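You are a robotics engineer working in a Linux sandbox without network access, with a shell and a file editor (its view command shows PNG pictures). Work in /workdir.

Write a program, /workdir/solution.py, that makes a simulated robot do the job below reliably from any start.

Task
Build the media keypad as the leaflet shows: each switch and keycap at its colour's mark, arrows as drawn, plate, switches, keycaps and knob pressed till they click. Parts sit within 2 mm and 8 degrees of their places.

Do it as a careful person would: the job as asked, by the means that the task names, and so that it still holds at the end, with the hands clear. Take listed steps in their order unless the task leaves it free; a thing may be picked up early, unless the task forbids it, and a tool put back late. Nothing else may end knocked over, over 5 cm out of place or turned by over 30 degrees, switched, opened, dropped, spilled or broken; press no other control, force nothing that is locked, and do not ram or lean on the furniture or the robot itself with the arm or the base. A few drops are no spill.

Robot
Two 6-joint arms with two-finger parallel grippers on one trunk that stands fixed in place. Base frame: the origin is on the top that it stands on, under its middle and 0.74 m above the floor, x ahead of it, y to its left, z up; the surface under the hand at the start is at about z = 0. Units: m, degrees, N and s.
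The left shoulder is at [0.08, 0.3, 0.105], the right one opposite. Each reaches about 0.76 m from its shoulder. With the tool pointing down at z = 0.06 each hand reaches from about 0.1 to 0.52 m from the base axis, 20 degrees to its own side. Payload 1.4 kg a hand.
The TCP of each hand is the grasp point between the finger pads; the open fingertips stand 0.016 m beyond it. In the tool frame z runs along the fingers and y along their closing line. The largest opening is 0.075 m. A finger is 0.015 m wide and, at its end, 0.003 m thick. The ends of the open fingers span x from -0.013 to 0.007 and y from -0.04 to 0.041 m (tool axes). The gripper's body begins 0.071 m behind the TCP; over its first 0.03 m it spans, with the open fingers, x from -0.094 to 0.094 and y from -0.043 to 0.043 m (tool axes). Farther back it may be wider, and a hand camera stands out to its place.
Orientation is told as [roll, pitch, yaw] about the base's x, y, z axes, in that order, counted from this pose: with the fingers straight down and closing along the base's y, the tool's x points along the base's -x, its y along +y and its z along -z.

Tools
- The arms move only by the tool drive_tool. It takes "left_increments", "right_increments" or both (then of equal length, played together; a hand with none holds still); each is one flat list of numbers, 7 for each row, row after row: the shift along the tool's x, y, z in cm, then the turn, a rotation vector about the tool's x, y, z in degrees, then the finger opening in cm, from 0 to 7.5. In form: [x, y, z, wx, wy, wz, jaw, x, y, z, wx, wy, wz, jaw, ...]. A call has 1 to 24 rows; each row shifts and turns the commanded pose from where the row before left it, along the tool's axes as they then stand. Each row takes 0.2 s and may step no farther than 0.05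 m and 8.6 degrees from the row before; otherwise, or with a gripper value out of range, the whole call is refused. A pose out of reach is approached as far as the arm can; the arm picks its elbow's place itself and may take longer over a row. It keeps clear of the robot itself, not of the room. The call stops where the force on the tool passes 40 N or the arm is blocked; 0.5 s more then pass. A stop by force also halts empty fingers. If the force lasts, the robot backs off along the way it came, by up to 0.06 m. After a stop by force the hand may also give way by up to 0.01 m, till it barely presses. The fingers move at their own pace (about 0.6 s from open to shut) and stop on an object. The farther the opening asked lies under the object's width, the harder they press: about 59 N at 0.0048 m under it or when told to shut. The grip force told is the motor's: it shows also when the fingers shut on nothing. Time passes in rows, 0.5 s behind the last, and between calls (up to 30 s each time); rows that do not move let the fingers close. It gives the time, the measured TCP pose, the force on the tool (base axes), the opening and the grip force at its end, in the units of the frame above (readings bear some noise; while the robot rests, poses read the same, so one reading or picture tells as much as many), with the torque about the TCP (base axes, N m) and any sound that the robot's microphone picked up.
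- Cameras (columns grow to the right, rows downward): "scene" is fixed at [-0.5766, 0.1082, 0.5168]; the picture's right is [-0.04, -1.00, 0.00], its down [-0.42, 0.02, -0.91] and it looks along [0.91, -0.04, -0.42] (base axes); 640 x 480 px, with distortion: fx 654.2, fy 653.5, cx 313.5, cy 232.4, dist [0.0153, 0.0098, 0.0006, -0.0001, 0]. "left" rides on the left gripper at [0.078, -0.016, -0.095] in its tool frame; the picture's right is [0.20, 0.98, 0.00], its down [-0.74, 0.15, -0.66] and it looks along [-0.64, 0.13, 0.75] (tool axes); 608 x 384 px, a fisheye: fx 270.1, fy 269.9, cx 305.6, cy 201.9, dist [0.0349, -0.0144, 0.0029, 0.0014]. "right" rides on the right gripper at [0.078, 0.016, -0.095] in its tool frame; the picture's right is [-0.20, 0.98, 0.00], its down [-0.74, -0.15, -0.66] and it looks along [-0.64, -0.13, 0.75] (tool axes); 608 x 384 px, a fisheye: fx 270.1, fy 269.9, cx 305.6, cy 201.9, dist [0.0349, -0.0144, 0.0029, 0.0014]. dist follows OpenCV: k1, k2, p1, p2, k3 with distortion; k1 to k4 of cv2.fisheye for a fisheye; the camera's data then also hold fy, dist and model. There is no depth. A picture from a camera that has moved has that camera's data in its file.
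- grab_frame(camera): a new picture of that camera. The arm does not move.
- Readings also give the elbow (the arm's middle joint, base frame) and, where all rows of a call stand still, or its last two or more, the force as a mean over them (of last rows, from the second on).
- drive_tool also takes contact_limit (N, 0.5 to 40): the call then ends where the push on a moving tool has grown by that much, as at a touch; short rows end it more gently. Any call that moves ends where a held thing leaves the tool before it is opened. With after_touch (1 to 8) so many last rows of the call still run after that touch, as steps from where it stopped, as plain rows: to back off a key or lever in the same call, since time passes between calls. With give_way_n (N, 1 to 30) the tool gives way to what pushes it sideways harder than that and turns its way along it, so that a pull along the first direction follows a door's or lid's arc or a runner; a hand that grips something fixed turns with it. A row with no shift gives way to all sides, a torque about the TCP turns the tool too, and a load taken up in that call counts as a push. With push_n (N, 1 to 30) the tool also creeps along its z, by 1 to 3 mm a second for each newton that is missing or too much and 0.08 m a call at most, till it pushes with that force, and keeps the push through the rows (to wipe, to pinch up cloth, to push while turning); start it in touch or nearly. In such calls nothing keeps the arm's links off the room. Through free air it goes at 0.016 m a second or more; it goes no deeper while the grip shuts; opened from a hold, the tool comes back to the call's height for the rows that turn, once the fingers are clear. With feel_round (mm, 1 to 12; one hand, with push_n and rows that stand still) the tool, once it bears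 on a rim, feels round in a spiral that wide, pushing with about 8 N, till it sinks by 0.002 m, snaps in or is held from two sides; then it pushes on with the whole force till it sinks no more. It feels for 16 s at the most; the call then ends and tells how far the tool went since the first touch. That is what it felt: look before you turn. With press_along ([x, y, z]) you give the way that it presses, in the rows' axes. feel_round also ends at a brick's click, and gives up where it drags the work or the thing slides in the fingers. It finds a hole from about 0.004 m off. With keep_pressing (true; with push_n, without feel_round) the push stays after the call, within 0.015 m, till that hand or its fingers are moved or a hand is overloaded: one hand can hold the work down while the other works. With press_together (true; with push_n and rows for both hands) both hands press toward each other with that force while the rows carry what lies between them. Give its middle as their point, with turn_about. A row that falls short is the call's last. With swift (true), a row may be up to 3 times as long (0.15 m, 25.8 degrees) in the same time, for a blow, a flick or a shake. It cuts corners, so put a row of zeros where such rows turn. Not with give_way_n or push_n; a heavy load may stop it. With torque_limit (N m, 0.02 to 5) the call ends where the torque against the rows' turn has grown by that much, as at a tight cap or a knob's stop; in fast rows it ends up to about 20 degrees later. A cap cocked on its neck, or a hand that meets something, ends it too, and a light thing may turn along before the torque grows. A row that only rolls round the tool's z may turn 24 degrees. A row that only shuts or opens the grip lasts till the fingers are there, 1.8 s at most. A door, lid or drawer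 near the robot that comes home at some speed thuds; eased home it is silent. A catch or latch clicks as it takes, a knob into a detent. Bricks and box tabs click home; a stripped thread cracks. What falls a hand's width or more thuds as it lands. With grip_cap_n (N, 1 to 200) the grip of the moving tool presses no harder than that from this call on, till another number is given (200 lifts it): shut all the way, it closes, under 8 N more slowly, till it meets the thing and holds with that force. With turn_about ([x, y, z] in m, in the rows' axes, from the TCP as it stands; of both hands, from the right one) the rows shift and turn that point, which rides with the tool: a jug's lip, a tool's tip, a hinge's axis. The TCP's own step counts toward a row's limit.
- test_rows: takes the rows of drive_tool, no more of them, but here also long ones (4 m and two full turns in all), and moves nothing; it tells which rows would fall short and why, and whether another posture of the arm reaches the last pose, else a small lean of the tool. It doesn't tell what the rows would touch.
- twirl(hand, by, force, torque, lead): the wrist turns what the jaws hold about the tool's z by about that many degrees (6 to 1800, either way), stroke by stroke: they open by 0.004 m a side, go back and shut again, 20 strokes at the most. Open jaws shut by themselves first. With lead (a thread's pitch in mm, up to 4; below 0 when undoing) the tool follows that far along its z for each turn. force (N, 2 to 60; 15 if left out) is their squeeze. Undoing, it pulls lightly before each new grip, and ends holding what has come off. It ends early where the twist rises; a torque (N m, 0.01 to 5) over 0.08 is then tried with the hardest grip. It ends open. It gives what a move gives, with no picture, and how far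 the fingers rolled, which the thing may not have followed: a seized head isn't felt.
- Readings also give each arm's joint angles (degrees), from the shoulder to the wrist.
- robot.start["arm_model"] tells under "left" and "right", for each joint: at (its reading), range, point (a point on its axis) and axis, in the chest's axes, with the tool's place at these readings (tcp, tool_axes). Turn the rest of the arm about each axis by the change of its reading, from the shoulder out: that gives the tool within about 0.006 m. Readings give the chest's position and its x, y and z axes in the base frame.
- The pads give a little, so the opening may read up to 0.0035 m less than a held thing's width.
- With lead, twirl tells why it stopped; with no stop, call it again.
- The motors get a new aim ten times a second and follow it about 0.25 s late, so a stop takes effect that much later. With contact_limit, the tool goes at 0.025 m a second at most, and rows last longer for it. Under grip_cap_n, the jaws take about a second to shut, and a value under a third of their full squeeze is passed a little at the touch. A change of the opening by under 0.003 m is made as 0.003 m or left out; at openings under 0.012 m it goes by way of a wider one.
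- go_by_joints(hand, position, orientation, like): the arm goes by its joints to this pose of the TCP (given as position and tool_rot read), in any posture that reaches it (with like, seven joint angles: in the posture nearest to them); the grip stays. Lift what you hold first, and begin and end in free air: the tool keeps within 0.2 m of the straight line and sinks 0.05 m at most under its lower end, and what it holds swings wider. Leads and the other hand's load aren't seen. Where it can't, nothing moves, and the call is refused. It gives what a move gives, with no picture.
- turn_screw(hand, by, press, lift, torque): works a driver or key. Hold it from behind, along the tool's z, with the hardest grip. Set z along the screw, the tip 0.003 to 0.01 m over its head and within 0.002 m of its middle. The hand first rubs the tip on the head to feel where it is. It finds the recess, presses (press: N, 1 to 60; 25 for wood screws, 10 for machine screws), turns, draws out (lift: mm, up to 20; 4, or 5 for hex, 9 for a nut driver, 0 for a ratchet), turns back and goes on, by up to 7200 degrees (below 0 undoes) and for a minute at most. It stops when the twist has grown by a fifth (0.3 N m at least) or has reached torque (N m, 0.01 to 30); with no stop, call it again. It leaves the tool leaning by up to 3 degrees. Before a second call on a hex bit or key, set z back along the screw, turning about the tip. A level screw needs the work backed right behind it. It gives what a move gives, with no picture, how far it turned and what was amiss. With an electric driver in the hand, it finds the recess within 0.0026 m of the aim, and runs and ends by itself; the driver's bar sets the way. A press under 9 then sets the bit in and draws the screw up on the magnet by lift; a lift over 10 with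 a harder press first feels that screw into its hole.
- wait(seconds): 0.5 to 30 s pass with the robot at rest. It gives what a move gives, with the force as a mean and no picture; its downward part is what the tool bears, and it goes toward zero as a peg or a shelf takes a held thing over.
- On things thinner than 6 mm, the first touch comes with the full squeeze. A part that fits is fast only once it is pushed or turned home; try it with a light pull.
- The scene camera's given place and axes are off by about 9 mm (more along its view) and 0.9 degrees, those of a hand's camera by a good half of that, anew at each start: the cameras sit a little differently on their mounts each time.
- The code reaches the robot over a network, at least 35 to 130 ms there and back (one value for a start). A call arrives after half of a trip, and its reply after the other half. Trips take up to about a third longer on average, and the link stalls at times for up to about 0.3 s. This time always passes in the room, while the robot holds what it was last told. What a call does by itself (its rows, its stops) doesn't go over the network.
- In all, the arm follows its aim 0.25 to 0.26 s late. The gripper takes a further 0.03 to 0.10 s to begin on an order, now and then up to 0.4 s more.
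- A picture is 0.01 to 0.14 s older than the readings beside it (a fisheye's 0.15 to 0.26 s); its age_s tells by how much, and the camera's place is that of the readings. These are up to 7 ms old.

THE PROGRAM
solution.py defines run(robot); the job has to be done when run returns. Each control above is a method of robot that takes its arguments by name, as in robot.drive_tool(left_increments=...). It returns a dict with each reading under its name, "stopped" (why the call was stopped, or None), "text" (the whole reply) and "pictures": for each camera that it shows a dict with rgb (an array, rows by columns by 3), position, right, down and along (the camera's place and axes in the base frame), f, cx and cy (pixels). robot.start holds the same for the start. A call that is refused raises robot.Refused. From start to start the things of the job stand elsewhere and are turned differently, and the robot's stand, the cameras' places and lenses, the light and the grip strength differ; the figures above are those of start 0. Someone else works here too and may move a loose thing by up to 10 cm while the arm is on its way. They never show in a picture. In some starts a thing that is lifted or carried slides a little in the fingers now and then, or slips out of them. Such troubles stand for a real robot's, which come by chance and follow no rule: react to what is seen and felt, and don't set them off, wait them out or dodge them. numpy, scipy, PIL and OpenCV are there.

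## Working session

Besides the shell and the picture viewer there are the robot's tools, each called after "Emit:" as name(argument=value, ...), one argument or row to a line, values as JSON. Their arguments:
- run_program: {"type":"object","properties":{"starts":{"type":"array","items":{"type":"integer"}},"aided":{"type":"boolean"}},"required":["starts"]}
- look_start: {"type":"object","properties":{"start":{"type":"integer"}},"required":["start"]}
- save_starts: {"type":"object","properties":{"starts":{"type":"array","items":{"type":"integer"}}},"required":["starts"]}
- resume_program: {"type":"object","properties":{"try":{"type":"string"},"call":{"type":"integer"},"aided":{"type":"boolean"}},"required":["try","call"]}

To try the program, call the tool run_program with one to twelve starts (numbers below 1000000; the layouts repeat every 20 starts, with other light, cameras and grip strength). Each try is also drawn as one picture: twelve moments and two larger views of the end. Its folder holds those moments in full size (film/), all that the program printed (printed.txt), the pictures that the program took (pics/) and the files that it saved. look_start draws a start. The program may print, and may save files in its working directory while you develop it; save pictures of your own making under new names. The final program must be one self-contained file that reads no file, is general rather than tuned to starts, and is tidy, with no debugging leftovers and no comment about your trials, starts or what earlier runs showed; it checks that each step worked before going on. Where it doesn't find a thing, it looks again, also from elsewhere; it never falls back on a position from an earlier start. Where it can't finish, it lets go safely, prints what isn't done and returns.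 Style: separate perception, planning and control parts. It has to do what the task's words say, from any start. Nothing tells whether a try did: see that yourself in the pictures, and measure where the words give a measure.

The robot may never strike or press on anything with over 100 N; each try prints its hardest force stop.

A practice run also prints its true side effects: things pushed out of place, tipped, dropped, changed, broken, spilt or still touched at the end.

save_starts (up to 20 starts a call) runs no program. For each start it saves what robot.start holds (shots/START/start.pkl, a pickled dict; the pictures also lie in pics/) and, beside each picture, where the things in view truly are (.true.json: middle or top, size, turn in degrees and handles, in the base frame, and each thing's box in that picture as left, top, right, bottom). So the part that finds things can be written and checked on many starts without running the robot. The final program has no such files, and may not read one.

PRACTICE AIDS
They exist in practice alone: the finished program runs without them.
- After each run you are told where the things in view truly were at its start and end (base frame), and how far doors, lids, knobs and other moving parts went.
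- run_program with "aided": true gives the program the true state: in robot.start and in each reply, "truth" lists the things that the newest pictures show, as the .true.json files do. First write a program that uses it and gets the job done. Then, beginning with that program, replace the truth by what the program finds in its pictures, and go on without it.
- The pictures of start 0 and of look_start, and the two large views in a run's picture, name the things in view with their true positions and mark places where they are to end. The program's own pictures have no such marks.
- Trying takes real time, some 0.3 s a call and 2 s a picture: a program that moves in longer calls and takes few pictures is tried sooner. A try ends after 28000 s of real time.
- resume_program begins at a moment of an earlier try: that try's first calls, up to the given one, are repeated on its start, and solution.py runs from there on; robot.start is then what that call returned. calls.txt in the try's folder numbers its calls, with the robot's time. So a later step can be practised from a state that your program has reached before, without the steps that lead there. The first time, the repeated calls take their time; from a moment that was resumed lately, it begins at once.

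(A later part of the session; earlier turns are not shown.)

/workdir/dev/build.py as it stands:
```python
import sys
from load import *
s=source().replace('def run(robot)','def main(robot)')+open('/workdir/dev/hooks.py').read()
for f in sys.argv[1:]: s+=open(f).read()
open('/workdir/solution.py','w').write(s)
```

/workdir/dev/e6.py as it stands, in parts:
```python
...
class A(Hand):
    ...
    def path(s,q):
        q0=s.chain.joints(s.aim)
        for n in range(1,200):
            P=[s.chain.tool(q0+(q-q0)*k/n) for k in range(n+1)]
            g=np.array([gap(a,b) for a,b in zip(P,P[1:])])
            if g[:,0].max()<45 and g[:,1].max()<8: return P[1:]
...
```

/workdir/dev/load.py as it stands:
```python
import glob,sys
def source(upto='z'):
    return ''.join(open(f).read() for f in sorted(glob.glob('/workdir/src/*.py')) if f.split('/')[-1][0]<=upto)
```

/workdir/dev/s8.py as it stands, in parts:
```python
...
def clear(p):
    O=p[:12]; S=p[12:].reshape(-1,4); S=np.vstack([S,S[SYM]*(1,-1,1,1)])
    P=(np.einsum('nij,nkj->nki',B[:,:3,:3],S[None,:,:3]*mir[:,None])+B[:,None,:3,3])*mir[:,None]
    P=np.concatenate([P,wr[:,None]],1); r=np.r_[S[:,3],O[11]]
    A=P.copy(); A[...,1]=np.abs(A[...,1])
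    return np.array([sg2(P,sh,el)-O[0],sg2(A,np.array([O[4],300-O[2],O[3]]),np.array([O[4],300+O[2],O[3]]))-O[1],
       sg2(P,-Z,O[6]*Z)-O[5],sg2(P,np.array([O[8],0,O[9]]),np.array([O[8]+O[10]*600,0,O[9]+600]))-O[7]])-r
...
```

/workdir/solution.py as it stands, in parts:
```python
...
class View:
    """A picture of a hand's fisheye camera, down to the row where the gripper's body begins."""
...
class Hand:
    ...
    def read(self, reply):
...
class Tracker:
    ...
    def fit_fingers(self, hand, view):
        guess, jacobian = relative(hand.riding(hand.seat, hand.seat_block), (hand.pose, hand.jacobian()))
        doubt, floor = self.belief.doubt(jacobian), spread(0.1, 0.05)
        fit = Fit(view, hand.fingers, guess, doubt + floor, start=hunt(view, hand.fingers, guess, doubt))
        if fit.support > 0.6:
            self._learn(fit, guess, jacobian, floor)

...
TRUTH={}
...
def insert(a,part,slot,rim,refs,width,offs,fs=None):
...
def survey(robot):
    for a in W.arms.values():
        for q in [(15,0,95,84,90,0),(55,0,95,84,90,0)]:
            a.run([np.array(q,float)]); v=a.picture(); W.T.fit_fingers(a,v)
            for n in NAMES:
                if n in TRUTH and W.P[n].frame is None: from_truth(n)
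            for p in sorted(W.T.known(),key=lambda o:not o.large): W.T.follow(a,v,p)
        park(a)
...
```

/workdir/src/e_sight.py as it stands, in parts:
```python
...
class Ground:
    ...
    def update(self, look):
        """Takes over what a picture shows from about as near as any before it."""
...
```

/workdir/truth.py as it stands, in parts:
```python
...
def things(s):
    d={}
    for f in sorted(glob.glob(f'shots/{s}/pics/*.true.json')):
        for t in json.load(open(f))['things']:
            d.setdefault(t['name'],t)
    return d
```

View /workdir/start0/pics/000_scene.png

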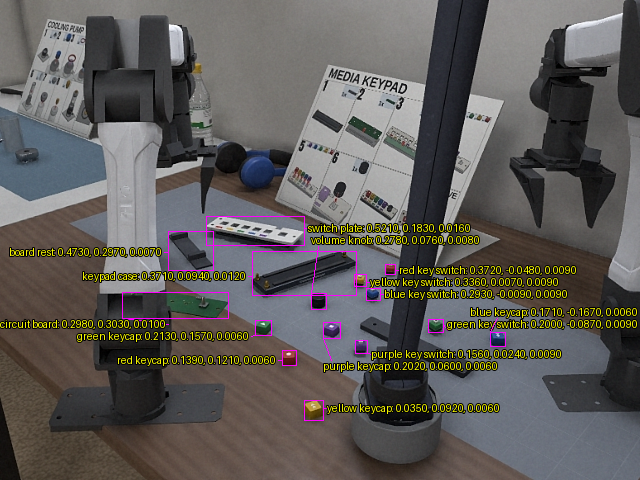

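```bash
cd /workdir/dev; python build.py; cat > smoke.py <<'E'
import sys,pickle,time
N={'__name__':'x'}; exec(compile(open('/workdir/solution.py').read(),'/workdir/solution.py','exec'),N); globals().update({k:v for k,v in N.items() if k!='__name__'})
class R: pass
for s in sys.argv[1:]:
    r=R(); r.start=pickle.load(open(f'/workdir/shots/{s}/start.pkl','rb'))
    sys.path.insert(0,'/workdir'); import os; os.chdir('/workdir'); from truth import things
    TRUTH.clear(); TRUTH.update(things(s))
    job=Job(r); print('=== start',s); t=time.time()
    for arm in job.arms:
        view=View(r.start['pictures'][arm.side]); job.sight.fit_fingers(arm,view); job.sight.survey(arm,view)
    print(time.time()-t,[(b.tone,b.at(10)[:2].round(),round(b.area),round(b.distance)) for b in job.sight.sightings])
E
OMP_NUM_THREADS=1 python smoke.py 0 1 2 2>&1 | cut -c1-900
```

```text
=== start 0
    guess None plate 3.00 s0.92 y-119 t1;
 FOUND switch plate [516.  179.7  11.5] yaw -119 tilt 1 | true [521. 183.  16.] yaw -116 tilt 0
0.48979830741882324 [('blue', array([296., -23.]), 250, 338), ('black', array([ 279., -387.]), 795, 243)]
=== start 1
    guess None case 3.00 s0.88 y95 t3;
 FOUND keypad case [329.4 424.   -0. ] yaw 95 tilt 0 | true [322. 419.  12.] yaw 95 tilt 0
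    guess None plate 3.00 s0.98 y-130 t0;
 FOUND switch plate [548.6 310.9  15.7] yaw -130 tilt 0 | true [542. 308.  16.] yaw -129 tilt 0
    guess black [427. 321.] a635 d220 knob 1.06 s0.53 y-47 t90; knob 1.06 s0.52 y-47 t90; knob 1.09 s0.56 y146 t87; knob 1.09 s0.54 y-39 t81;
    guess green [377.  16.] a4433 d352 board 0.21 s0.98 y-134 t2; board 0.44 s0.87 y46 t2; board 1.22 s0.45 y-126 t19; board 1.37 s0.34 y52 t33;
 FOUND circuit board [399.7  45.4  -8.6] yaw -134 tilt 2 | true [405.  45.  10.] yaw -134 tilt 0
2.128913164138794 [('black', array([426., 321.]), 635, 220), ('black', array([491., 376.]), 222, 269), ('black', array([ 279., -347.]), 370, 241), ('black', array([ 345., -243.]), 424, 236)]
=== start 2
    guess green [337. 307.] a5404 d216 board 0.44 s0.97 y143 t2; board 0.55 s0.84 y-37 t3; board 0.73 s0.66 y147 t15; board 0.83 s0.53 y-32 t23;
 FOUND circuit board [332.2 308.1   3. ] yaw 143 tilt 1 | true [336. 310.  12.] yaw 143 tilt 1
    guess None plate 5.00 s0.70 y-135 t3;
 FOUND switch plate [503.7 277.1   4.9] yaw -135 tilt 3 | true [504. 280.  16.] yaw -135 tilt 0
1.733027458190918 [('black', array([375., 711.]), 285, 486), ('black', array([633., -12.]), 164, 480), ('black', array([268., -69.]), 542, 311), ('black', array([ 443., -119.]), 604, 350)]
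```

Emit:
run_program(
  starts=[0,4,7,10],
  aided=true,
)

```text
start 0: the program ran to its end; ended at 43 s after 26 calls; force stops 1, the hardest at 40 N; side effects: none; picture: runs/016_start0/film.png
truly, at the start (base frame, m): keypad case middle [0.371, 0.094, 0.012], turned -58.0 degrees; circuit board middle [0.298, 0.303, 0.01], turned -109.0 degrees; switch plate middle [0.521, 0.183, 0.016], turned -116.0 degrees; red key switch middle [0.372, -0.048, 0.009], turned 75.0 degrees; yellow key switch middle [0.336, 0.007, 0.009], turned -16.0 degrees; green key switch middle [0.2, -0.087, 0.009], turned -148.0 degrees; blue key switch middle [0.293, -0.009, 0.009], turned -56.0 degrees; purple key switch middle [0.156, 0.024, 0.009], turned 88.0 degrees; red keycap middle [0.139, 0.121, 0.006], turned -179.0 degrees; yellow keycap middle [0.035, 0.092, 0.006], turned -155.0 degrees; green keycap middle [0.213, 0.157, 0.006], turned -26.0 degrees; blue keycap middle [0.171, -0.167, 0.006], turned 175.0 degrees; purple keycap middle [0.202, 0.06, 0.006], turned -126.0 degrees; volume knob middle [0.278, 0.076, 0.008], turned -132.0 degrees; board rest middle [0.473, 0.297, 0.007], turned -153.0 degrees; computer mouse middle [0.272, -0.421, 0.019], turned -120.0 degrees
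truly, at the end (base frame, m): keypad case middle [0.371, 0.094, 0.012], turned -58.0 degrees; circuit board middle [0.298, 0.303, 0.01], turned -109.0 degrees; switch plate middle [0.521, 0.183, 0.016], turned -116.0 degrees; red key switch middle [0.372, -0.048, 0.009], turned 75.0 degrees; yellow key switch middle [0.336, 0.007, 0.009], turned -16.0 degrees; green key switch middle [0.2, -0.087, 0.009], turned -148.0 degrees; blue key switch middle [0.293, -0.009, 0.009], turned -56.0 degrees; purple key switch middle [0.156, 0.024, 0.009], turned 88.0 degrees; red keycap middle [0.139, 0.121, 0.006], turned -179.0 degrees; yellow keycap middle [0.035, 0.092, 0.006], turned -155.0 degrees; green keycap middle [0.213, 0.157, 0.006], turned -26.0 degrees; blue keycap middle [0.171, -0.167, 0.006], turned 175.0 degrees; purple keycap middle [0.202, 0.06, 0.006], turned -126.0 degrees; volume knob middle [0.278, 0.076, 0.008], turned -132.0 degrees; computer mouse middle [0.272, -0.421, 0.019], turned -120.0 degrees; board rest middle [0.473, 0.297, 0.007], turned -153.0 degrees
Traceback (most recent call last):
  File "solution.py", line 1911, in run
    try: main(r)
         ~~~~^^^
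  File "solution.py", line 1868, in main
    job.build()
    ~~~~~~~~~^^
  File "solution.py", line 1858, in build
    self.look_round(arm)
    ~~~~~~~~~~~~~~~^^^^^
  File "solution.py", line 1664, in look_round
    self.travel(arm, joints + jitter * self.planner.random.uniform((0, -4, 0, -8, -10, -18), (10, 0, 4, 0, 10, 18)))
    ~~~~~~~~~~~^^^^^^^^^^^^^^^^^^^^^^^^^^^^^^^^^^^^^^^^^^^^^^^^^^^^^^^^^^^^^^^^^^^^^^^^^^^^^^^^^^^^^^^^^^^^^^^^^^^^^
  File "solution.py", line 1660, in travel
    self.go(arm, joints)
    ~~~~~~~^^^^^^^^^^^^^
  File "solution.py", line 1648, in go
    self.check(arm, arm.run(self.planner.route(arm, joints)[1::2]))
    ~~~~~~~~~~^^^^^^^^^^^^^^^^^^^^^^^^^^^^^^^^^^^^^^^^^^^^^^^^^^^^^
  File "solution.py", line 1638, in check
    raise Hitch(f"the {arm.side} arm was stopped on its way")
<run_path>.Hitch: the right arm was stopped on its way

cpu 4 calls 27

start 4: the program ran to its end; ended at 1216 s after 1044 calls; force stops 0; side effects: none; picture: runs/016_start4/film.png
truly, at the start (base frame, m): keypad case middle [0.385, 0.205, 0.012], turned 134.0 degrees; circuit board middle [0.335, 0.335, 0.01], turned -175.0 degrees; switch plate middle [0.358, 0.474, 0.016], turned -76.0 degrees; red key switch middle [0.358, 0.08, 0.009], turned -97.0 degrees; yellow key switch middle [0.188, 0.248, 0.009], turned -153.0 degrees; green key switch middle [0.393, 0.008, 0.009], turned -172.0 degrees; blue key switch middle [0.296, 0.041, 0.014], turned -89.0 degrees; purple key switch middle [0.297, 0.007, 0.014], turned -89.0 degrees; red keycap middle [0.161, 0.194, 0.006], turned 107.0 degrees; yellow keycap middle [0.175, -0.03, 0.006], turned -123.0 degrees; green keycap middle [0.097, 0.145, 0.006], turned 100.0 degrees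; blue keycap middle [0.121, 0.05, 0.006], turned -105.0 degrees; purple keycap middle [0.275, 0.15, 0.006], turned 51.0 degrees; volume knob middle [0.428, 0.07, 0.008], turned 34.0 degrees; plate rest middle [0.358, 0.474, 0.007], turned -76.0 degrees; leaflet middle [0.626, 0.204, 0.133], turned -88.0 degrees
truly, at the end (base frame, m): keypad case middle [0.385, 0.205, 0.012], turned 134.0 degrees; circuit board middle [0.385, 0.204, 0.025], turned 134.0 degrees; switch plate middle [0.385, 0.205, 0.019], turned 134.0 degrees; red key switch middle [0.43, 0.159, 0.023], turned -136.0 degrees; yellow key switch middle [0.414, 0.175, 0.023], turned 134.0 degrees; green key switch middle [0.398, 0.192, 0.023], turned 134.0 degrees; blue key switch middle [0.382, 0.208, 0.023], turned -46.0 degrees; red keycap middle [0.43, 0.159, 0.034], turned 43.0 degrees; yellow keycap middle [0.414, 0.175, 0.034], turned 134.0 degrees; green keycap middle [0.398, 0.192, 0.034], turned 135.0 degrees; blue keycap middle [0.382, 0.208, 0.034], turned 135.0 degrees; purple keycap middle [0.365, 0.225, 0.034], turned 45.0 degrees; volume knob middle [0.344, 0.246, 0.031], turned -152.0 degrees; board rest middle [0.23, 0.459, 0.007], turned -90.0 degrees; plate rest middle [0.358, 0.474, 0.007], turned -76.0 degrees; switch holder middle [0.296, 0.007, 0.004], turned -89.0 degrees
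Trying again: the circuit board slipped out of the fingers.
Trying again: the red key switch does not go in.
Trying again: the red key switch does not go in.
mounted 13
cpu 67 calls 1045

start 7: the program ran to its end; ended at 553 s after 405 calls; force stops 1, the hardest at 40 N; side effects: pad switch red is still touched; picture: runs/016_start7/film.png
truly, at the start (base frame, m): keypad case middle [0.413, -0.042, 0.012], turned 115.0 degrees; circuit board middle [0.167, 0.445, 0.01], turned -43.0 degrees; switch plate middle [0.371, 0.341, 0.016], turned -69.0 degrees; red key switch middle [0.381, 0.08, 0.009], turned 136.0 degrees; yellow key switch middle [0.378, 0.146, 0.009], turned -20.0 degrees; green key switch middle [0.228, 0.052, 0.009], turned 36.0 degrees; blue key switch middle [0.163, 0.118, 0.009], turned -136.0 degrees; purple key switch middle [0.26, 0.087, 0.009], turned -84.0 degrees; red keycap middle [0.182, 0.052, 0.006], turned -46.0 degrees; yellow keycap middle [0.19, -0.025, 0.006], turned -96.0 degrees; green keycap middle [0.277, 0.302, 0.006], turned -49.0 degrees; blue keycap middle [0.232, -0.025, 0.006], turned -80.0 degrees; purple keycap middle [0.091, 0.105, 0.006], turned -76.0 degrees; volume knob middle [0.296, 0.164, 0.008], turned -44.0 degrees; plate rest middle [0.371, 0.341, 0.007], turned -69.0 degrees; leaflet middle [0.6, 0.315, 0.133], turned -84.0 degrees
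truly, at the end (base frame, m): keypad case middle [0.421, -0.04, 0.012], turned 121.0 degrees; circuit board middle [0.421, -0.04, 0.025], turned 121.0 degrees; switch plate middle [0.421, -0.04, 0.019], turned 121.0 degrees; red key switch middle [0.198, 0.127, 0.056], turned -58.0 degrees; yellow key switch middle [0.465, 0.14, 0.008], turned 155.0 degrees; green key switch middle [0.228, 0.052, 0.009], turned 36.0 degrees; blue key switch middle [0.163, 0.118, 0.009], turned -136.0 degrees; purple key switch middle [0.26, 0.087, 0.009], turned -84.0 degrees; red keycap middle [0.182, 0.052, 0.006], turned -46.0 degrees; yellow keycap middle [0.19, -0.025, 0.006], turned -96.0 degrees; blue keycap middle [0.232, -0.025, 0.006], turned -80.0 degrees; purple keycap middle [0.091, 0.105, 0.006], turned -76.0 degrees; volume knob middle [0.296, 0.164, 0.008], turned -44.0 degrees; switch holder middle [0.3, 0.029, 0.004], turned -90.0 degrees; plate rest middle [0.371, 0.341, 0.007], turned -69.0 degrees; board rest middle [0.226, 0.533, 0.007], turned -76.0 degrees
Trying again: the circuit board slipped out of the fingers.
Trying again: the red key switch is not where it was.
Trying again: the right arm was stopped on its way.
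Trying again: the red key switch is not where it was.
Trying again: the left arm was stopped on its way.
Not finished: there is no way to bring the red key switch to its place.
mounted 2
cpu 44 calls 406

start 10: the program ran to its end; ended at 1704 s after 1346 calls; force stops 0; side effects: none; picture: runs/016_start10/film.png
truly, at the start (base frame, m): keypad case middle [0.276, 0.043, 0.012], turned 15.0 degrees; circuit board middle [0.182, 0.32, 0.01], turned -97.0 degrees; switch plate middle [0.344, 0.234, 0.016], turned -92.0 degrees; red key switch middle [0.171, -0.257, 0.009], turned 42.0 degrees; yellow key switch middle [0.348, -0.131, 0.009], turned 49.0 degrees; green key switch middle [0.404, -0.272, 0.009], turned -177.0 degrees; blue key switch middle [0.3, -0.137, 0.014], turned -90.0 degrees; purple key switch middle [0.353, -0.199, 0.009], turned 27.0 degrees; red keycap middle [0.093, -0.001, 0.006], turned -49.0 degrees; yellow keycap middle [0.213, -0.13, 0.006], turned -68.0 degrees; green keycap middle [0.23, -0.053, 0.006], turned 108.0 degrees; blue keycap middle [0.245, -0.283, 0.006], turned 128.0 degrees; purple keycap middle [0.358, -0.093, 0.006], turned -159.0 degrees; volume knob middle [0.332, -0.048, 0.008], turned 159.0 degrees; plate rest middle [0.344, 0.234, 0.007], turned -92.0 degrees; board rest middle [0.254, 0.262, 0.007], turned -71.0 degrees
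truly, at the end (base frame, m): keypad case middle [0.276, 0.043, 0.012], turned 15.0 degrees; circuit board middle [0.276, 0.043, 0.025], turned 15.0 degrees; switch plate middle [0.276, 0.043, 0.019], turned 15.0 degrees; red key switch middle [0.214, 0.026, 0.023], turned -165.0 degrees; yellow key switch middle [0.237, 0.032, 0.023], turned 15.0 degrees; green key switch middle [0.259, 0.038, 0.023], turned -165.0 degrees; blue key switch middle [0.281, 0.044, 0.023], turned -166.0 degrees; purple key switch middle [0.303, 0.05, 0.023], turned -75.0 degrees; red keycap middle [0.214, 0.026, 0.034], turned 16.0 degrees; yellow keycap middle [0.237, 0.032, 0.034], turned 15.0 degrees; green keycap middle [0.259, 0.038, 0.034], turned 14.0 degrees; blue keycap middle [0.281, 0.044, 0.034], turned -166.0 degrees; purple keycap middle [0.303, 0.05, 0.034], turned -167.0 degrees; volume knob middle [0.332, 0.058, 0.031], turned 95.0 degrees; board rest middle [0.254, 0.262, 0.007], turned -71.0 degrees; plate rest middle [0.344, 0.234, 0.007], turned -92.0 degrees
Trying again: the left arm was stopped on its way.
Trying again: the circuit board is not where it was.
Trying again: the circuit board does not lie flat on the pins.
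Trying again: the keypad case is not where it was.
Trying again: the right arm was stopped on its way.
Trying again: the purple key switch does not go in.
Trying again: the purple key switch does not go in.
Trying again: the purple key switch does not go in.
mounted 13
cpu 94 calls 1347
```

```bash
cd /workdir; cp solution.py /tmp/sol016.py; cut -c1-260 runs/016_start0/notes.txt | tail -30; grep -v "fit \|route\|press\|guess" runs/016_start4/notes.txt | cut -c1-200
```

```text
[0 0]    guess None plate 3.00 s0.92 y-119 t1;
[0 0] FOUND switch plate [516.  179.7  11.5] yaw -119 tilt 1 | true [521. 183.  16.] yaw -116 tilt 0
[2 2] route right [  0. -20. 115.  82.  90.   0.] worst 0.8 ends [0.24 0.8 ] bend [0. 0. 0. 0. 0. 0.]
[3 4] route left [  0.   0.  95.  84.  90. -75.] worst 3.8 ends [3.8 1.8] bend [0. 0. 0. 0. 0. 0.]
[6 9]    fit switch plate len 270 sup 0.69 like 0.91 m 109.5
[6 9] route left [20. 20. 75. 76. 90.  0.] worst 11.4 ends [ 1.24 11.4 ] bend [ 0.62 -2.15  3.87 -0.01  1.62  2.3 ]
[9 13]    fit switch plate len 683 sup 0.83 like 1.00 m 9.8
[9 13] route left [ 40.   0.  95.  84.  90. 100.] worst 1.8 ends [0.  1.8] bend [0. 0. 0. 0. 0. 0.]
[12 18]    fit switch plate len 343 sup 0.72 like 1.00 m 116.2
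[12 18]    guess None case 3.00 s0.96 y-58 t3;
[12 18] FOUND keypad case [364.8  91.    0. ] yaw -58 tilt 0 | true [371.  94.  12.] yaw -58 tilt 0
[12 18]    guess green [284. 280.] a4660 d368 board 0.13 s0.99 y-109 t2; board 0.31 s0.86 y71 t2; board 0.32 s0.86 y71 t2; board 0.35 s0.82 y71 t3;
[12 18] FOUND circuit board [291.4 304.3  -0.6] yaw -109 tilt 2 | true [298. 303.  10.] yaw -109 tilt 0
[12 18] route left [ 70.   0.  95.  84.  90. -40.] worst 1.93 ends [1.93 1.8 ] bend [0. 0. 0. 0. 0. 0.]
[15 26]    fit keypad case len 250 sup 0.92 like 1.00 m 8.1
[15 26] route left [  0. -20. 115.  82.  90.   0.] worst 1.61 ends [1.61 0.8 ] bend [0. 0. 0. 0. 0. 0.]
[18 30]    fit keypad case len 185 sup 0.88 like 1.00 m 12.3
[18 30]    fit circuit board len 467 sup 0.93 like 0.99 m 30.0
[18 30] route right [  0.   0.  95.  84.  90. -75.] worst 1.8 ends [0.06 1.8 ] bend [ -1.15   3.63 -12.26  -6.13   3.55 -10.61]
[21 35] route right [20. 20. 75. 76. 90.  0.] worst 10.2 ends [ 1.57 10.2 ] bend [0. 0. 0. 0. 0. 0.]
[24 38]    fit keypad case len 177 sup 0.86 like 1.00 m 4.8
[24 38] route right [ 40.   0.  95.  84.  90. 100.] worst 18.26 ends [ 0.   18.26] bend [-39.38   2.1   -8.92  -8.58  15.85 -13.26]
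[25 42] TEXT stopped in row 14 (right hand): the force on the tool passed its limit at 40 N (the readings are from after the stop); the commanded pose is now the measured one stops so far: 1, the hardest at 40 N | stopped in row 14 (right hand): the force on t
[0 0] FOUND keypad case [379.7 203.6  -0. ] yaw 133 tilt 0 | true [385. 205.  12.] yaw 134 tilt 0
[0 0] FOUND switch plate [360.7 476.7  16.1] yaw -76 tilt 2 | true [358. 474.  16.] yaw -76 tilt 0
[9 15] FOUND circuit board [331.1 327.8   5.6] yaw -173 tilt 1 | true [335. 335.  10.] yaw -175 tilt 0
[33 58] leg circuit board left cost 0.0 0.0 tilt 0.0 to [384.9  191.47  15.4 ] SEAT
[36 61] FOUND purple keycap [275.2 141.9   3.8] yaw 51 tilt 2 | true [275. 150.   6.] yaw 51 tilt 0
[45 70] GRIP circuit board 10.8 [-0.33 -0.18  0.2 ]
[48 73] HELD circuit board 10.8 [-0.4 -0.1  0.5  0.1  0.4 -0. ]
[48 73] leg circuit board left cost 0.0 0.0 tilt 0.43 to [387.05 190.98  15.37] SEAT
[49 76] TEXT stopped in row 5 (left hand): the held thing left the tool; the commanded pose is now the measured one stopped in row 5 (left hand): the held thing left the tool; the commanded pose is no
[50 77] HITCH the circuit board slipped out of the fingers
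[50 77] viewpoint [395.18 274.97  10.  ] left 0.28
[54 82] FOUND circuit board [368.  301.2   2.4] yaw 166 tilt 1 | true [362. 314.  10.] yaw 168 tilt 0
[54 82] leg circuit board left cost 2.59 1.5 tilt 0.0 to [387.63 192.03  15.37] SEAT
[57 87] FOUND yellow key switch [192.3 239.6   3. ] yaw 25 tilt 1 | true [188. 248.   9.] yaw -153 tilt 0
[67 97] GRIP circuit board 10.8 [-0.71 -0.43  0.23]
[70 100] HELD circuit board 10.8 [-1.  -0.2 -0.1  0.  -0.2 -0.1]
[70 100] leg circuit board left cost 1.11 0.0 tilt 0.19 to [387.74 191.43  15.35] SEAT
[79 112] TRY circuit board [0. 0.] True [ 0.4  0.9 -0.2  1.4 -1.3  0.1] F [-0.8 -0.6  1.3]
[86 118] SEATED circuit board True [ 0.5  0.6  0.7  1.4 -0.2  0.1] [385. 204.  25.] yaw 134 tilt 0
[86 118] leg switch plate left cost 3.22 1.81 tilt 15.0 to [386.81 188.53  16.96] SEAT
[97 130] GRIP switch plate 50.9 [ 0.24 -0.02  0.06]
[100 133] HELD switch plate 50.9 [-0.5 -0.1 -0.4  0.9 -0.5 -0.1]
[100 133] leg switch plate left cost 1.28 0.0 tilt 14.5 to [387.12 188.58  16.96] SEAT
[115 155] TRY switch plate [0. 0.] True [ 0.7  0.8  1.8  0.4 -1.3  0.1] F [-2.7  0.8  3.6]
[120 160] TEXT None heard: snap
[126 166] SEATED switch plate True [ 0.9  0.7  1.   0.2 -0.   0.1] [385. 205.  19.] yaw 134 tilt 0
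[126 166] viewpoint [160.01 191.65  10.  ] left 0.0
[129 170] FOUND red keycap [162.  187.4   2. ] yaw 13 tilt 3 | true [161. 194.   6.] yaw 107 tilt 0
[129 170] FOUND blue keycap [116.3  47.4   3.7] yaw -107 tilt 2 | true [121.  50.   6.] yaw -105 tilt 0
[129 170] viewpoint [351.98  79.95  10.  ] left 0.0
[132 174] FOUND green key switch [385.8 -10.5   0.6] yaw 7 tilt 1 | true [393.   8.   9.] yaw -172 tilt 0
[132 174] FOUND volume knob [423.   50.7   2.3] yaw -4 tilt 4 | true [428.  70.   8.] yaw 34 tilt 0
[132 174] viewpoint [352.34  62.92  10.  ] left 0.0
[135 179] FOUND red key switch [353.8  65.    0.2] yaw -8 tilt 2 | true [358.  80.   9.] yaw -97 tilt 0
[135 179] leg red key switch left cost 0.12 0.01 tilt 0.0 to [428.19 140.55  14.47] SEAT
[138 184] FOUND blue key switch [289.8  29.4   6.1] yaw -2 tilt 1 | true [296.  41.  14.] yaw -89 tilt 0
[138 184] FOUND purple key switch [288.7  -4.9   5. ] yaw -2 tilt 1 | true [297.   7.  14.] yaw -89 tilt 0
[146 192] GRIP red key switch 14.4 [ 0.39  0.11 -0.66]
[149 194] HELD red key switch 14.4 [-0.  -0.  -0.5 -0.  -2.  -0.5]
[149 194] leg red key switch left cost 0.26 0.0 tilt 2.01 to [427.81 140.41  14.34] SEAT
[162 210] TRY red key switch [0. 0.] False [0.4 0.8 3.3 1.1 0.1 0.3] F [-1.6  1.2  3.8]
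[174 224] TRY red key switch [0. 0.] True [-0.1 -0.   0.1  1.5 -0.5  0.2] F [-1.7  0.9  2.4]
[193 245] TRY red key switch [0.9 0. ] True [ 0.  -0.3  0.6  1.1 -0.9 -0.3] F [ 0.1 -0.6  2.7]
[212 266] TRY red key switch [0.  0.9] True [ 0.3  0.   2.3  1.3 -0.4 -0.1] F [0.6 0.3 1.8]
[225 280] TRY red key switch [-0.9  0. ] False [ 0.8  1.3  3.1  0.6 -0.7 -0.1] F [-2.4  0.9  1.7]
[233 289] TRY red key switch [-0.  -0.9] False [-1.7 -0.3  3.3  0.3 -0.6  0.4] F [-1.4  0.5  2.1]
[246 304] TRY red key switch [1.4 0. ] False [-1.4 -1.7  3.5  0.4 -0.2  0.1] F [-0.8 -0.3  2.6]
[252 310] TRY red key switch [0.7 1.2] True [ 0.9 -0.5  0.1  0.6 -0.6 -0. ] F [1.  0.  1.2]
[267 327] TRY red key switch [-0.7  1.2] False [ 1.6  1.2  3.9  0.6 -0.5 -0. ] F [-2.5  1.4  1.7]
[280 341] TRY red key switch [-1.4  0. ] False [ 2.6  3.   3.9  0.7 -1.   0.1] F [-2.6  1.5  1.6]
[292 355] TRY red key switch [-0.7 -1.2] False [-1.9  0.5  4.2 -0.4 -0.3 -0.1] F [-0.8  0.5  3.7]
[300 363] TRY red key switch [ 0.7 -1.2] False [-1.6 -0.3  3.9  0.5 -0.3  0. ] F [-0.9  0.7  3.3]
[306 370] HITCH the red key switch does not go in
[306 370] leg red key switch left cost 3.55 0.0 tilt 1.32 to [428.94 140.28  14.31] SEAT
[321 392] TRY red key switch [0. 0.] True [ 0.6 -0.2  0.3 -0.4 -0.9 -0.1] F [-2.4  1.4  2. ]
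[334 408] TRY red key switch [0. 0.] True [ 0.7  0.   0.2 -1.  -1.2 -0.2] F [-1.9  0.8  1.8]
[350 427] TRY red key switch [0.9 0. ] True [ 0.4  0.4  0.4 -0.3 -1.3 -0.3] F [ 1.  -0.6  1.6]
[362 440] TRY red key switch [0.  0.9] True [ 0.1  0.2  0.1 -0.3 -1.2 -0.4] F [-1.3  0.6  2.3]
[380 461] TRY red key switch [-0.9  0. ] True [ 0.8 -0.1  2.6 -0.1 -0.7 -0.1] F [-2.   0.7  1.8]
[398 482] TRY red key switch [-0.  -0.9] True [ 0.4  0.3  0.1 -0.2 -1.1 -0.3] F [-0.9  1.   1.8]
[413 500] TRY red key switch [1.4 0. ] False [ 0.8  1.6  3.6 -0.2 -0.8 -0.1] F [-2.4  1.5  2.6]
[419 506] TRY red key switch [0.7 1.2] False [-1.1  0.6  3.8  0.5 -0.8  0.1] F [-2.3  1.   2.6]
[437 527] TRY red key switch [-0.7  1.2] True [ 0.6 -0.2  0.4 -0.2 -1.5  0. ] F [-0.7  0.1  1.8]
[455 547] TRY red key switch [-1.4  0. ] False [-0.4 -1.9  4.4 -0.4 -0.4 -0.4] F [-1.6 -0.3  4.2]
[463 556] TRY red key switch [-0.7 -1.2] False [ 1.9 -1.   4.2  0.5 -0.8 -0. ] F [-2.5  0.6  3.9]
[473 567] TRY red key switch [ 0.7 -1.2] True [ 0.6  0.2  0.8 -0.2 -0.9 -0.3] F [-0.7  0.   2.5]
[479 574] HITCH the red key switch does not go in
[479 574] leg red key switch left cost 12.74 0.0 tilt 2.67 to [340.  40.   0.] STOPOVER
[490 590] leg red key switch left cost 7.19 6.5 tilt 0.0 to [429.15 140.3   14.31] SEAT
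[503 603] GRIP red key switch 14.4 [-0.06 -0.58  0.16]
[506 606] HELD red key switch 14.4 [-0.3  0.3  0.3 -1.5 -2.1 -0.5]
[506 606] leg red key switch left cost 3.59 0.0 tilt 2.54 to [428.92 139.96  14.31] SEAT
[518 621] TRY red key switch [0. 0.] False [ 1.7  0.3  3.   0.4 -0.8  0. ] F [-3.   1.   2.3]
[525 628] TRY red key switch [0. 0.] True [ 0.2 -0.1 -0.2  0.4 -1.4  0.2] F [-0.7 -0.2  2.1]
[527 630] TEXT None heard: snap
[533 636] SEATED red key switch True [-0.9  0.3 -1.8  1.1  0.1 -0.4] [430. 159.  23.] yaw -136 tilt 0
[533 636] leg yellow key switch left cost 0.93 0.0 tilt 0.0 to [413.23 158.17  14.34] SEAT
[551 657] GRIP yellow key switch 13.5 [ 0.33 -0.96  0.13]
[554 660] HELD yellow key switch 13.5 [-1.2 -0.1  1.3  0.2 -2.3  0.2]
[554 660] leg yellow key switch left cost 0.76 0.0 tilt 2.28 to [413.54 158.2   14.33] SEAT
[564 674] TRY yellow key switch [0. 0.] True [-0.1  0.2  0.5  0.2 -1.3 -0.1] F [0.4 0.3 0.3]
[565 675] TEXT None heard: snap
[571 680] SEATED yellow key switch True [-0.8  0.  -1.6  0.2  0.2 -1. ] [414. 176.  23.] yaw 134 tilt 0
[571 680] leg green key switch left cost 7.44 6.51 tilt 0.0 to [397.65 175.78  14.37] SEAT
[589 699] GRIP green key switch 14.4 [-1.17  0.65 -0.16]
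[592 702] HELD green key switch 14.4 [-1.8  0.1  0.4 -1.2 -0.9  0.4]
[592 702] leg green key switch left cost 0.91 0.0 tilt 1.47 to [398.29 176.12  14.36] SEAT
[601 713] TRY green key switch [0. 0.] True [-0.8  0.6 -0.7  0.2 -0.6  0.1] F [-0.8  0.   2.2]
[604 716] TEXT None heard: snap
[610 721] SEATED green key switch True [-0.5  0.6 -0.7  1.8 -0.   0.6] [398. 192.  23.] yaw 134 tilt 0
[610 721] leg blue key switch left cost 5.04 4.11 tilt 0.0 to [382.59 193.38  14.4 ] SEAT
[613 725] FOUND yellow keycap [167.3 -36.6   1.5] yaw -128 tilt 2 | true [175. -30.   6.] yaw -123 tilt 0
[625 737] GRIP blue key switch 13.5 [-0.74  0.65 -0.17]
[628 740] HELD blue key switch 13.5 [-1.5  0.3  1.3 -1.2 -1.6 -0.4]
[628 740] leg blue key switch left cost 0.76 0.0 tilt 2.0 to [382.46 193.31  14.41] SEAT
[641 755] TRY blue key switch [0. 0.] False [ 1.1  0.4  3.3  0.6 -0.6  0.3] F [-0.5  0.3  4.5]
[653 769] TRY blue key switch [0. 0.] True [-0.1 -0.3 -0.3  0.3 -1.3  0.1] F [-1.6  0.6  1.8]
[654 770] TEXT None heard: snap
[660 775] SEATED blue key switch True [ 0.   0.3 -0.4  2.1 -1.  -0.6] [382. 208.  23.] yaw -46 tilt 0
[660 775] leg purple key switch left cost 5.39 4.46 tilt 0.0 to [366.79 210.93  14.45] SEAT
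[671 785] GRIP purple key switch 14.4 [-0.37 -0.23  0.12]
[674 788] HELD purple key switch 14.4 [-1.7 -0.1  0.1  1.  -1.5 -0.7]
[674 788] leg purple key switch left cost 0.98 0.0 tilt 1.84 to [367.51 211.36  14.46] SEAT
[683 798] TRY purple key switch [0. 0.] True [ 0.2 -0.3  0.2  0.6 -1.2  0.2] F [-1.3  0.7  0.9]
[694 810] TRY purple key switch [0. 0.] True [ 0.  -0.2 -0.1  0.8 -1.5  0.4] F [-1.3  0.7  1.6]
[707 824] TRY purple key switch [0.9 0. ] True [ 0.2  0.2  0.1  0.6 -1.1  0.4] F [-0.9  0.1  2.2]
[721 839] TRY purple key switch [0.  0.9] True [ 0.5 -0.5  0.5  0.5 -1.2 -0.3] F [-0.7 -0.1  1.9]
[732 850] TRY purple key switch [-0.9  0. ] True [ 0.4 -0.2  0.5  0.3 -0.7 -0.2] F [-2.8  0.9  2.2]
[745 864] TRY purple key switch [-0.  -0.9] False [-0.1  1.2  4.2  0.6 -0.9  0.3] F [-0.5 -0.2  4.4]
[753 873] TRY purple key switch [1.4 0. ] False [-2.  -0.9  4.2 -0.1 -0.3 -0.4] F [-1.4 -0.6  5.1]
[764 885] TRY purple key switch [0.7 1.2] True [ 0.5  0.1  0.5  1.2 -1.3  0.2] F [-1.8 -0.2  3.7]
[768 889] TEXT None heard: snap
[774 894] SEATED purple key switch True [-0.5  0.2 -1.7  1.8 -1.  -0.5] [365. 225.  23.] yaw -136 tilt 0
[774 894] leg red keycap left cost 1.42 0.43 tilt 15.0 to [428.86 142.77  30.13] SEAT
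[788 910] GRIP red keycap 16.7 [ 0.14 -0.77  0.07]
[791 913] HELD red keycap 16.7 [-0.3  0.1  0.  -1.4  0.2 -0.3]
[791 913] leg red keycap left cost 1.02 0.0 tilt 15.26 to [428.76 142.74  30.13] SEAT
[801 926] TRY red keycap [0. 0.] True [ 0.7  0.4  0.4  0.5 -1.  -0.1] F [-1.3 -0.1  2.1]
[803 928] TEXT None heard: snap
[809 934] SEATED red keycap True [ 1.7 -0.2  1.  -0.7 -0.9 -1.1] [430. 159.  34.] yaw 43 tilt 0
[809 934] leg yellow keycap left cost 4.79 3.4 tilt 0.0 to [413.76 159.74  30.17] SEAT
[820 946] GRIP yellow keycap 16.9 [-0.53 -0.31  0.01]
[823 948] HELD yellow keycap 16.9 [-0.5 -0.1  0.1  1.1  1.   0.3]
[823 948] leg yellow keycap left cost 1.43 0.0 tilt 1.51 to [413.8  160.49  30.17] SEAT
[833 962] TRY yellow keycap [0. 0.] True [ 0.9  0.2  0.8  0.3 -0.  -0.2] F [ 0.2 -0.7  2.6]
[835 964] TEXT None heard: snap
[841 969] SEATED yellow keycap True [ 0.5 -0.1 -0.  -0.2  0.9  0.2] [414. 176.  34.] yaw 134 tilt 0
[841 969] viewpoint [ 98.66 135.3   10.  ] left 0.0
[844 974] FOUND green keycap [ 97.2 140.1   0.9] yaw 98 tilt 2 | true [ 97. 145.   6.] yaw 100 tilt 0
[844 974] leg green keycap right cost 15.49 2.1 tilt 0.0 to [380.  20.   0.] STOPOVER
[857 992] GRIP green keycap 17.3 [-2.68 -0.72 -2.45]
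[860 994] HELD green keycap 17.3 [ 2.9  0.1 -2.9  0.5  0.3 -0.1]
[860 994] leg green keycap right cost 13.4 0.0 tilt 0.61 to [380.  20.   0.] STOPOVER
[871 1009] leg green keycap left cost 1.8 0.4 tilt 0.0 to [398.11 188.34  30.18] SEAT
[877 1024] FOUND volume knob [304.6 -65.4  10.1] yaw 168 tilt 91 | true [428.  70.   8.] yaw 34 tilt 0
[890 1038] GRIP green keycap 17.3 [ 0.31  0.3  -0.54]
[893 1040] HELD green keycap 17.3 [-0.1 -0.2 -1.3  1.2  2.1  0.2]
[893 1040] leg green keycap left cost 1.52 0.0 tilt 2.41 to [398.36 187.74  30.2 ] SEAT
[902 1053] TRY green keycap [0. 0.] True [ 0.5  0.3  0.6  0.3 -0.3  0.1] F [-2.9 -0.4  1.7]
[904 1056] TEXT None heard: snap
[910 1061] SEATED green keycap True [ 0.5  0.2 -0.1  1.4 -0.6 -1. ] [398. 192.  34.] yaw 135 tilt 0
[910 1061] leg blue keycap left cost 13.39 0.0 tilt 0.0 to [320. 110.   0.] STOPOVER
[921 1073] GRIP blue keycap 17.1 [-0.61  0.61 -0.66]
[924 1075] HELD blue keycap 17.1 [-0.2  0.  -0.7 -0.4  1.3  0.1]
[924 1075] leg blue keycap left cost 13.39 0.0 tilt 1.32 to [320. 110.   0.] STOPOVER
[927 1082] FOUND volume knob [427.   64.7   1.5] yaw -3 tilt 1 | true [428.  70.   8.] yaw 34 tilt 0
[934 1091] leg blue keycap left cost 7.9 6.51 tilt 0.0 to [383.15 203.82  30.27] SEAT
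[946 1106] GRIP blue keycap 17.1 [-0.84 -0.31 -0.36]
[949 1108] HELD blue keycap 17.1 [ 1.7  0.  -1.6 -0.9  1.4  0.4]
[949 1108] leg blue keycap left cost 1.51 0.0 tilt 1.69 to [383.28 203.93  30.27] SEAT
[958 1120] TRY blue keycap [0. 0.] True [ 0.7  0.3  0.8  0.2 -0.4  0.1] F [-0.5  0.3  2.6]
[960 1122] TEXT None heard: snap
[966 1128] SEATED blue keycap True [ 1.  -0.1  1.2 -0.3  0.1  1. ] [382. 208.  34.] yaw 135 tilt 0
[966 1128] leg purple keycap left cost 1.39 0.0 tilt 0.0 to [366.94 220.55  30.35] SEAT
[977 1139] GRIP purple keycap 17.3 [-0.06 -0.87 -0.14]
[980 1141] HELD purple keycap 17.3 [ 0.6 -0.  -0.6 -0.4  3.6  0.7]
[980 1141] leg purple keycap left cost 1.5 0.0 tilt 3.59 to [367.73 220.24  30.34] SEAT
[995 1159] TRY purple keycap [0. 0.] True [ 0.7  0.5  0.3 -0.  -0.6  0.1] F [-0.7  0.7  2.3]
[997 1161] TEXT None heard: snap
[1003 1166] SEATED purple keycap True [ 1.3 -0.   1.   0.3 -0.5 -0.1] [365. 225.  34.] yaw 45 tilt 0
[1003 1166] leg volume knob left cost 4.94 3.44 tilt 0.0 to [346.94 241.78  24.14] SEAT
[1015 1178] GRIP volume knob 20.7 [-2.15  1.14 -2.95]
[1018 1181] HELD volume knob 20.7 [-1.8  0.3 -3.3 -2.3 -1.7  0.2]
[1018 1181] leg volume knob left cost 1.53 0.0 tilt 2.89 to [346.88 241.65  24.14] SEAT
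[1034 1203] TRY volume knob [0. 0.] True [ 1.3  0.6 -0.7  3.7  4.5  0.2] F [-0.4  0.1  2.2]
[1037 1206] TEXT None heard: snap
[1043 1212] SEATED volume knob True [ 0.5  0.2 -0.1  1.4  0.9 -0.5] [344. 246.  31.] yaw -152 tilt 0
```

View /workdir/runs/016_start4/film.png

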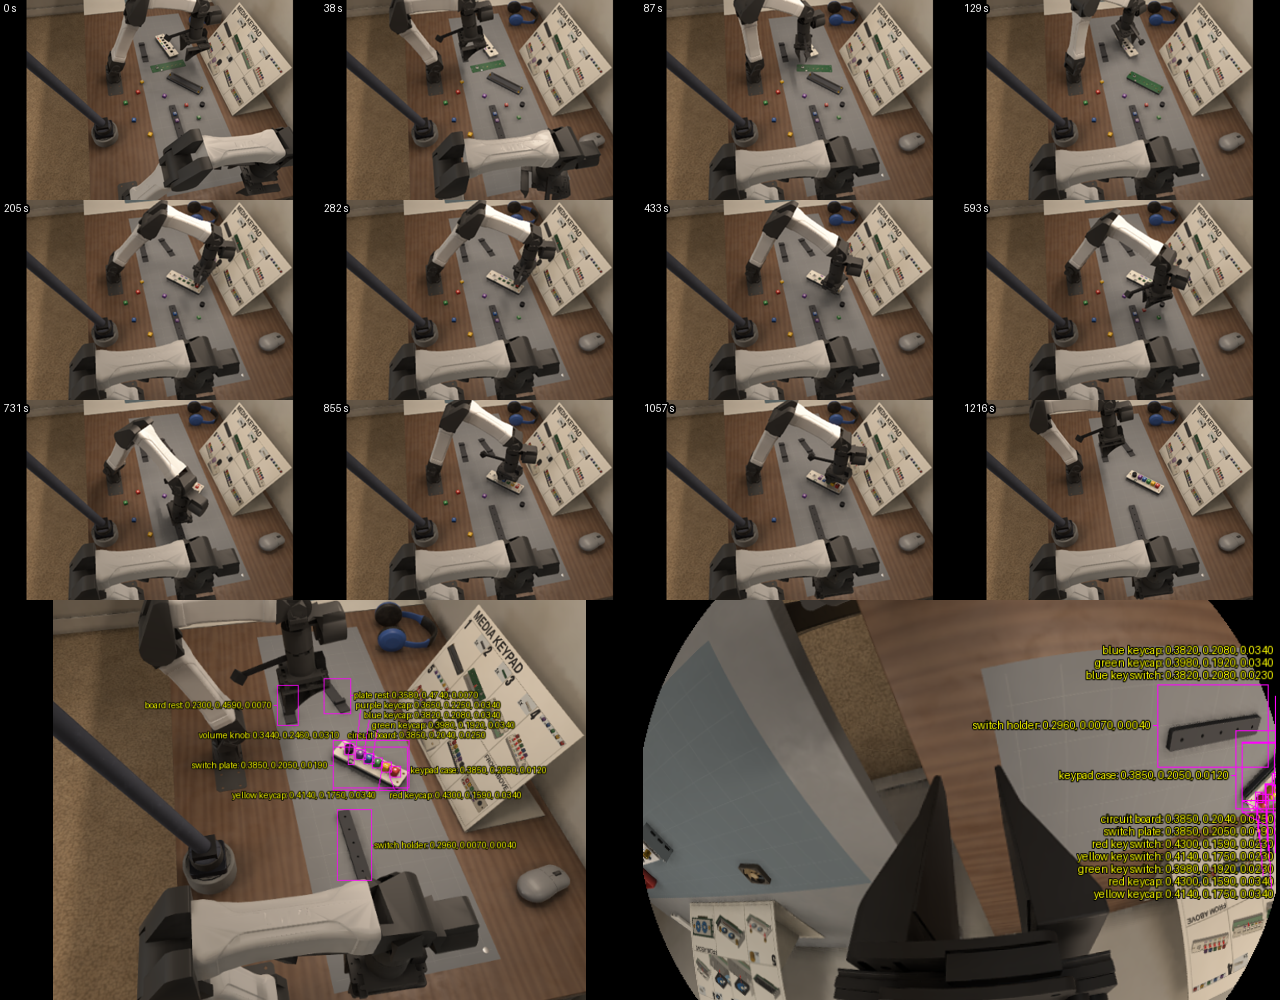

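```bash
cd /workdir; grep "press\|TRY\|TEXT" runs/016_start4/notes.txt | cut -c1-150 | awk 'NR<=40 || (NR>=150 && NR<=215)'
```

```text
[49 76] TEXT stopped in row 5 (left hand): the held thing left the tool; the commanded pose is now the measured one stopped in row 5 (left hand): the 
[79 112] TRY circuit board [0. 0.] True [ 0.4  0.9 -0.2  1.4 -1.3  0.1] F [-0.8 -0.6  1.3]
[80 113]   press 6.0 [0.1 0.1 8. ] 0
[115 155] TRY switch plate [0. 0.] True [ 0.7  0.8  1.8  0.4 -1.3  0.1] F [-2.7  0.8  3.6]
[116 156]   press 6.0 [0.  0.  8.3] 0
[117 158]   press 9.7 [-0.9 -0.1 11.8] 0
[118 158]   press 13.4 [-0.3 -0.3 16.6] 0
[119 160]   press 17.1 [-0.7 -0.5 20.1] 0
[120 160] TEXT None heard: snap
[120 160]   press 20.8 [-0.6 -0.5 23. ] 1
[162 210] TRY red key switch [0. 0.] False [0.4 0.8 3.3 1.1 0.1 0.3] F [-1.6  1.2  3.8]
[174 224] TRY red key switch [0. 0.] True [-0.1 -0.   0.1  1.5 -0.5  0.2] F [-1.7  0.9  2.4]
[175 225]   press 6.0 [-0.4 -0.4  7.9] 0
[176 226]   press 9.7 [-0.2  0.2 11.8] 0
[177 227]   press 13.4 [ 0.8 -0.6 15.4] 0
[178 228]   press 17.1 [-0.9  0.5 19.5] 0
[179 229]   press 20.8 [-1.8  0.4 23.3] 0
[193 245] TRY red key switch [0.9 0. ] True [ 0.  -0.3  0.6  1.1 -0.9 -0.3] F [ 0.1 -0.6  2.7]
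[194 246]   press 6.0 [0.5 0.2 8.1] 0
[195 247]   press 9.7 [ 0.8  0.  11.9] 0
[196 248]   press 13.4 [ 1.1  0.6 16.7] 0
[197 249]   press 17.1 [ 1.9  0.7 19.2] 0
[198 250]   press 20.8 [-0.4  0.3 23.3] 0
[212 266] TRY red key switch [0.  0.9] True [ 0.3  0.   2.3  1.3 -0.4 -0.1] F [0.6 0.3 1.8]
[213 268]   press 6.0 [1.5 0.4 7.9] 0
[214 269]   press 9.7 [-1.5  0.  13.2] 0
[215 270]   press 13.4 [-1.4 -0.7 15.8] 0
[216 271]   press 17.1 [-1.2 -0.8 20. ] 0
[217 272]   press 20.8 [-1.2  1.1 23.5] 0
[225 280] TRY red key switch [-0.9  0. ] False [ 0.8  1.3  3.1  0.6 -0.7 -0.1] F [-2.4  0.9  1.7]
[233 289] TRY red key switch [-0.  -0.9] False [-1.7 -0.3  3.3  0.3 -0.6  0.4] F [-1.4  0.5  2.1]
[246 304] TRY red key switch [1.4 0. ] False [-1.4 -1.7  3.5  0.4 -0.2  0.1] F [-0.8 -0.3  2.6]
[252 310] TRY red key switch [0.7 1.2] True [ 0.9 -0.5  0.1  0.6 -0.6 -0. ] F [1.  0.  1.2]
[253 311]   press 6.0 [ 0.9 -0.4  9.3] 0
[254 312]   press 9.7 [-0.9 -0.2 11.9] 0
[255 313]   press 13.4 [ 1.1  0.  17.4] 0
[256 314]   press 17.1 [ 1.2  0.  20.6] 0
[257 315]   press 20.8 [ 0.2  0.4 23.4] 0
[267 327] TRY red key switch [-0.7  1.2] False [ 1.6  1.2  3.9  0.6 -0.5 -0. ] F [-2.5  1.4  1.7]
[280 341] TRY red key switch [-1.4  0. ] False [ 2.6  3.   3.9  0.7 -1.   0.1] F [-2.6  1.5  1.6]
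[736 855]   press 17.1 [ 1.2 -0.3 21.3] 0
[737 856]   press 20.8 [ 0.8  0.  24.5] 0
[745 864] TRY purple key switch [-0.  -0.9] False [-0.1  1.2  4.2  0.6 -0.9  0.3] F [-0.5 -0.2  4.4]
[753 873] TRY purple key switch [1.4 0. ] False [-2.  -0.9  4.2 -0.1 -0.3 -0.4] F [-1.4 -0.6  5.1]
[764 885] TRY purple key switch [0.7 1.2] True [ 0.5  0.1  0.5  1.2 -1.3  0.2] F [-1.8 -0.2  3.7]
[765 886]   press 6.0 [0.9 0.2 7.6] 0
[766 887]   press 9.7 [ 0.9  0.5 12.3] 0
[767 888]   press 13.4 [-0.8 -0.5 16.6] 0
[768 889] TEXT None heard: snap
[768 889]   press 17.1 [ 0.4  1.1 18.2] 1
[801 926] TRY red keycap [0. 0.] True [ 0.7  0.4  0.4  0.5 -1.  -0.1] F [-1.3 -0.1  2.1]
[802 927]   press 6.0 [-0.7  0.2  7.4] 0
[803 928] TEXT None heard: snap
[803 928]   press 9.7 [ 2.2 -0.1 12.1] 1
[833 962] TRY yellow keycap [0. 0.] True [ 0.9  0.2  0.8  0.3 -0.  -0.2] F [ 0.2 -0.7  2.6]
[834 963]   press 6.0 [-1.9  0.9  6.8] 0
[835 964] TEXT None heard: snap
[835 964]   press 9.7 [ 1.  -0.3 13.3] 1
[902 1053] TRY green keycap [0. 0.] True [ 0.5  0.3  0.6  0.3 -0.3  0.1] F [-2.9 -0.4  1.7]
[903 1054]   press 6.0 [-0.7 -0.2  7.2] 0
[904 1056] TEXT None heard: snap
[904 1056]   press 9.7 [ 1.5 -0.9 12.6] 1
[958 1120] TRY blue keycap [0. 0.] True [ 0.7  0.3  0.8  0.2 -0.4  0.1] F [-0.5  0.3  2.6]
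[959 1121]   press 6.0 [-0.6 -0.4  6.8] 0
[960 1122] TEXT None heard: snap
[960 1122]   press 9.7 [ 1.   0.  11.9] 1
[995 1159] TRY purple keycap [0. 0.] True [ 0.7  0.5  0.3 -0.  -0.6  0.1] F [-0.7  0.7  2.3]
[996 1160]   press 6.0 [0.4 0.5 7.3] 0
[997 1161] TEXT None heard: snap
[997 1161]   press 9.7 [-0.4  1.4 11. ] 1
[1034 1203] TRY volume knob [0. 0.] True [ 1.3  0.6 -0.7  3.7  4.5  0.2] F [-0.4  0.1  2.2]
[1035 1204]   press 6.0 [-0.9 -0.1  8.1] 0
[1036 1205]   press 9.7 [-1.3  0.5 12.3] 0
[1037 1206] TEXT None heard: snap
[1037 1206]   press 13.4 [ 1.1 -0.9 16.8] 1
```

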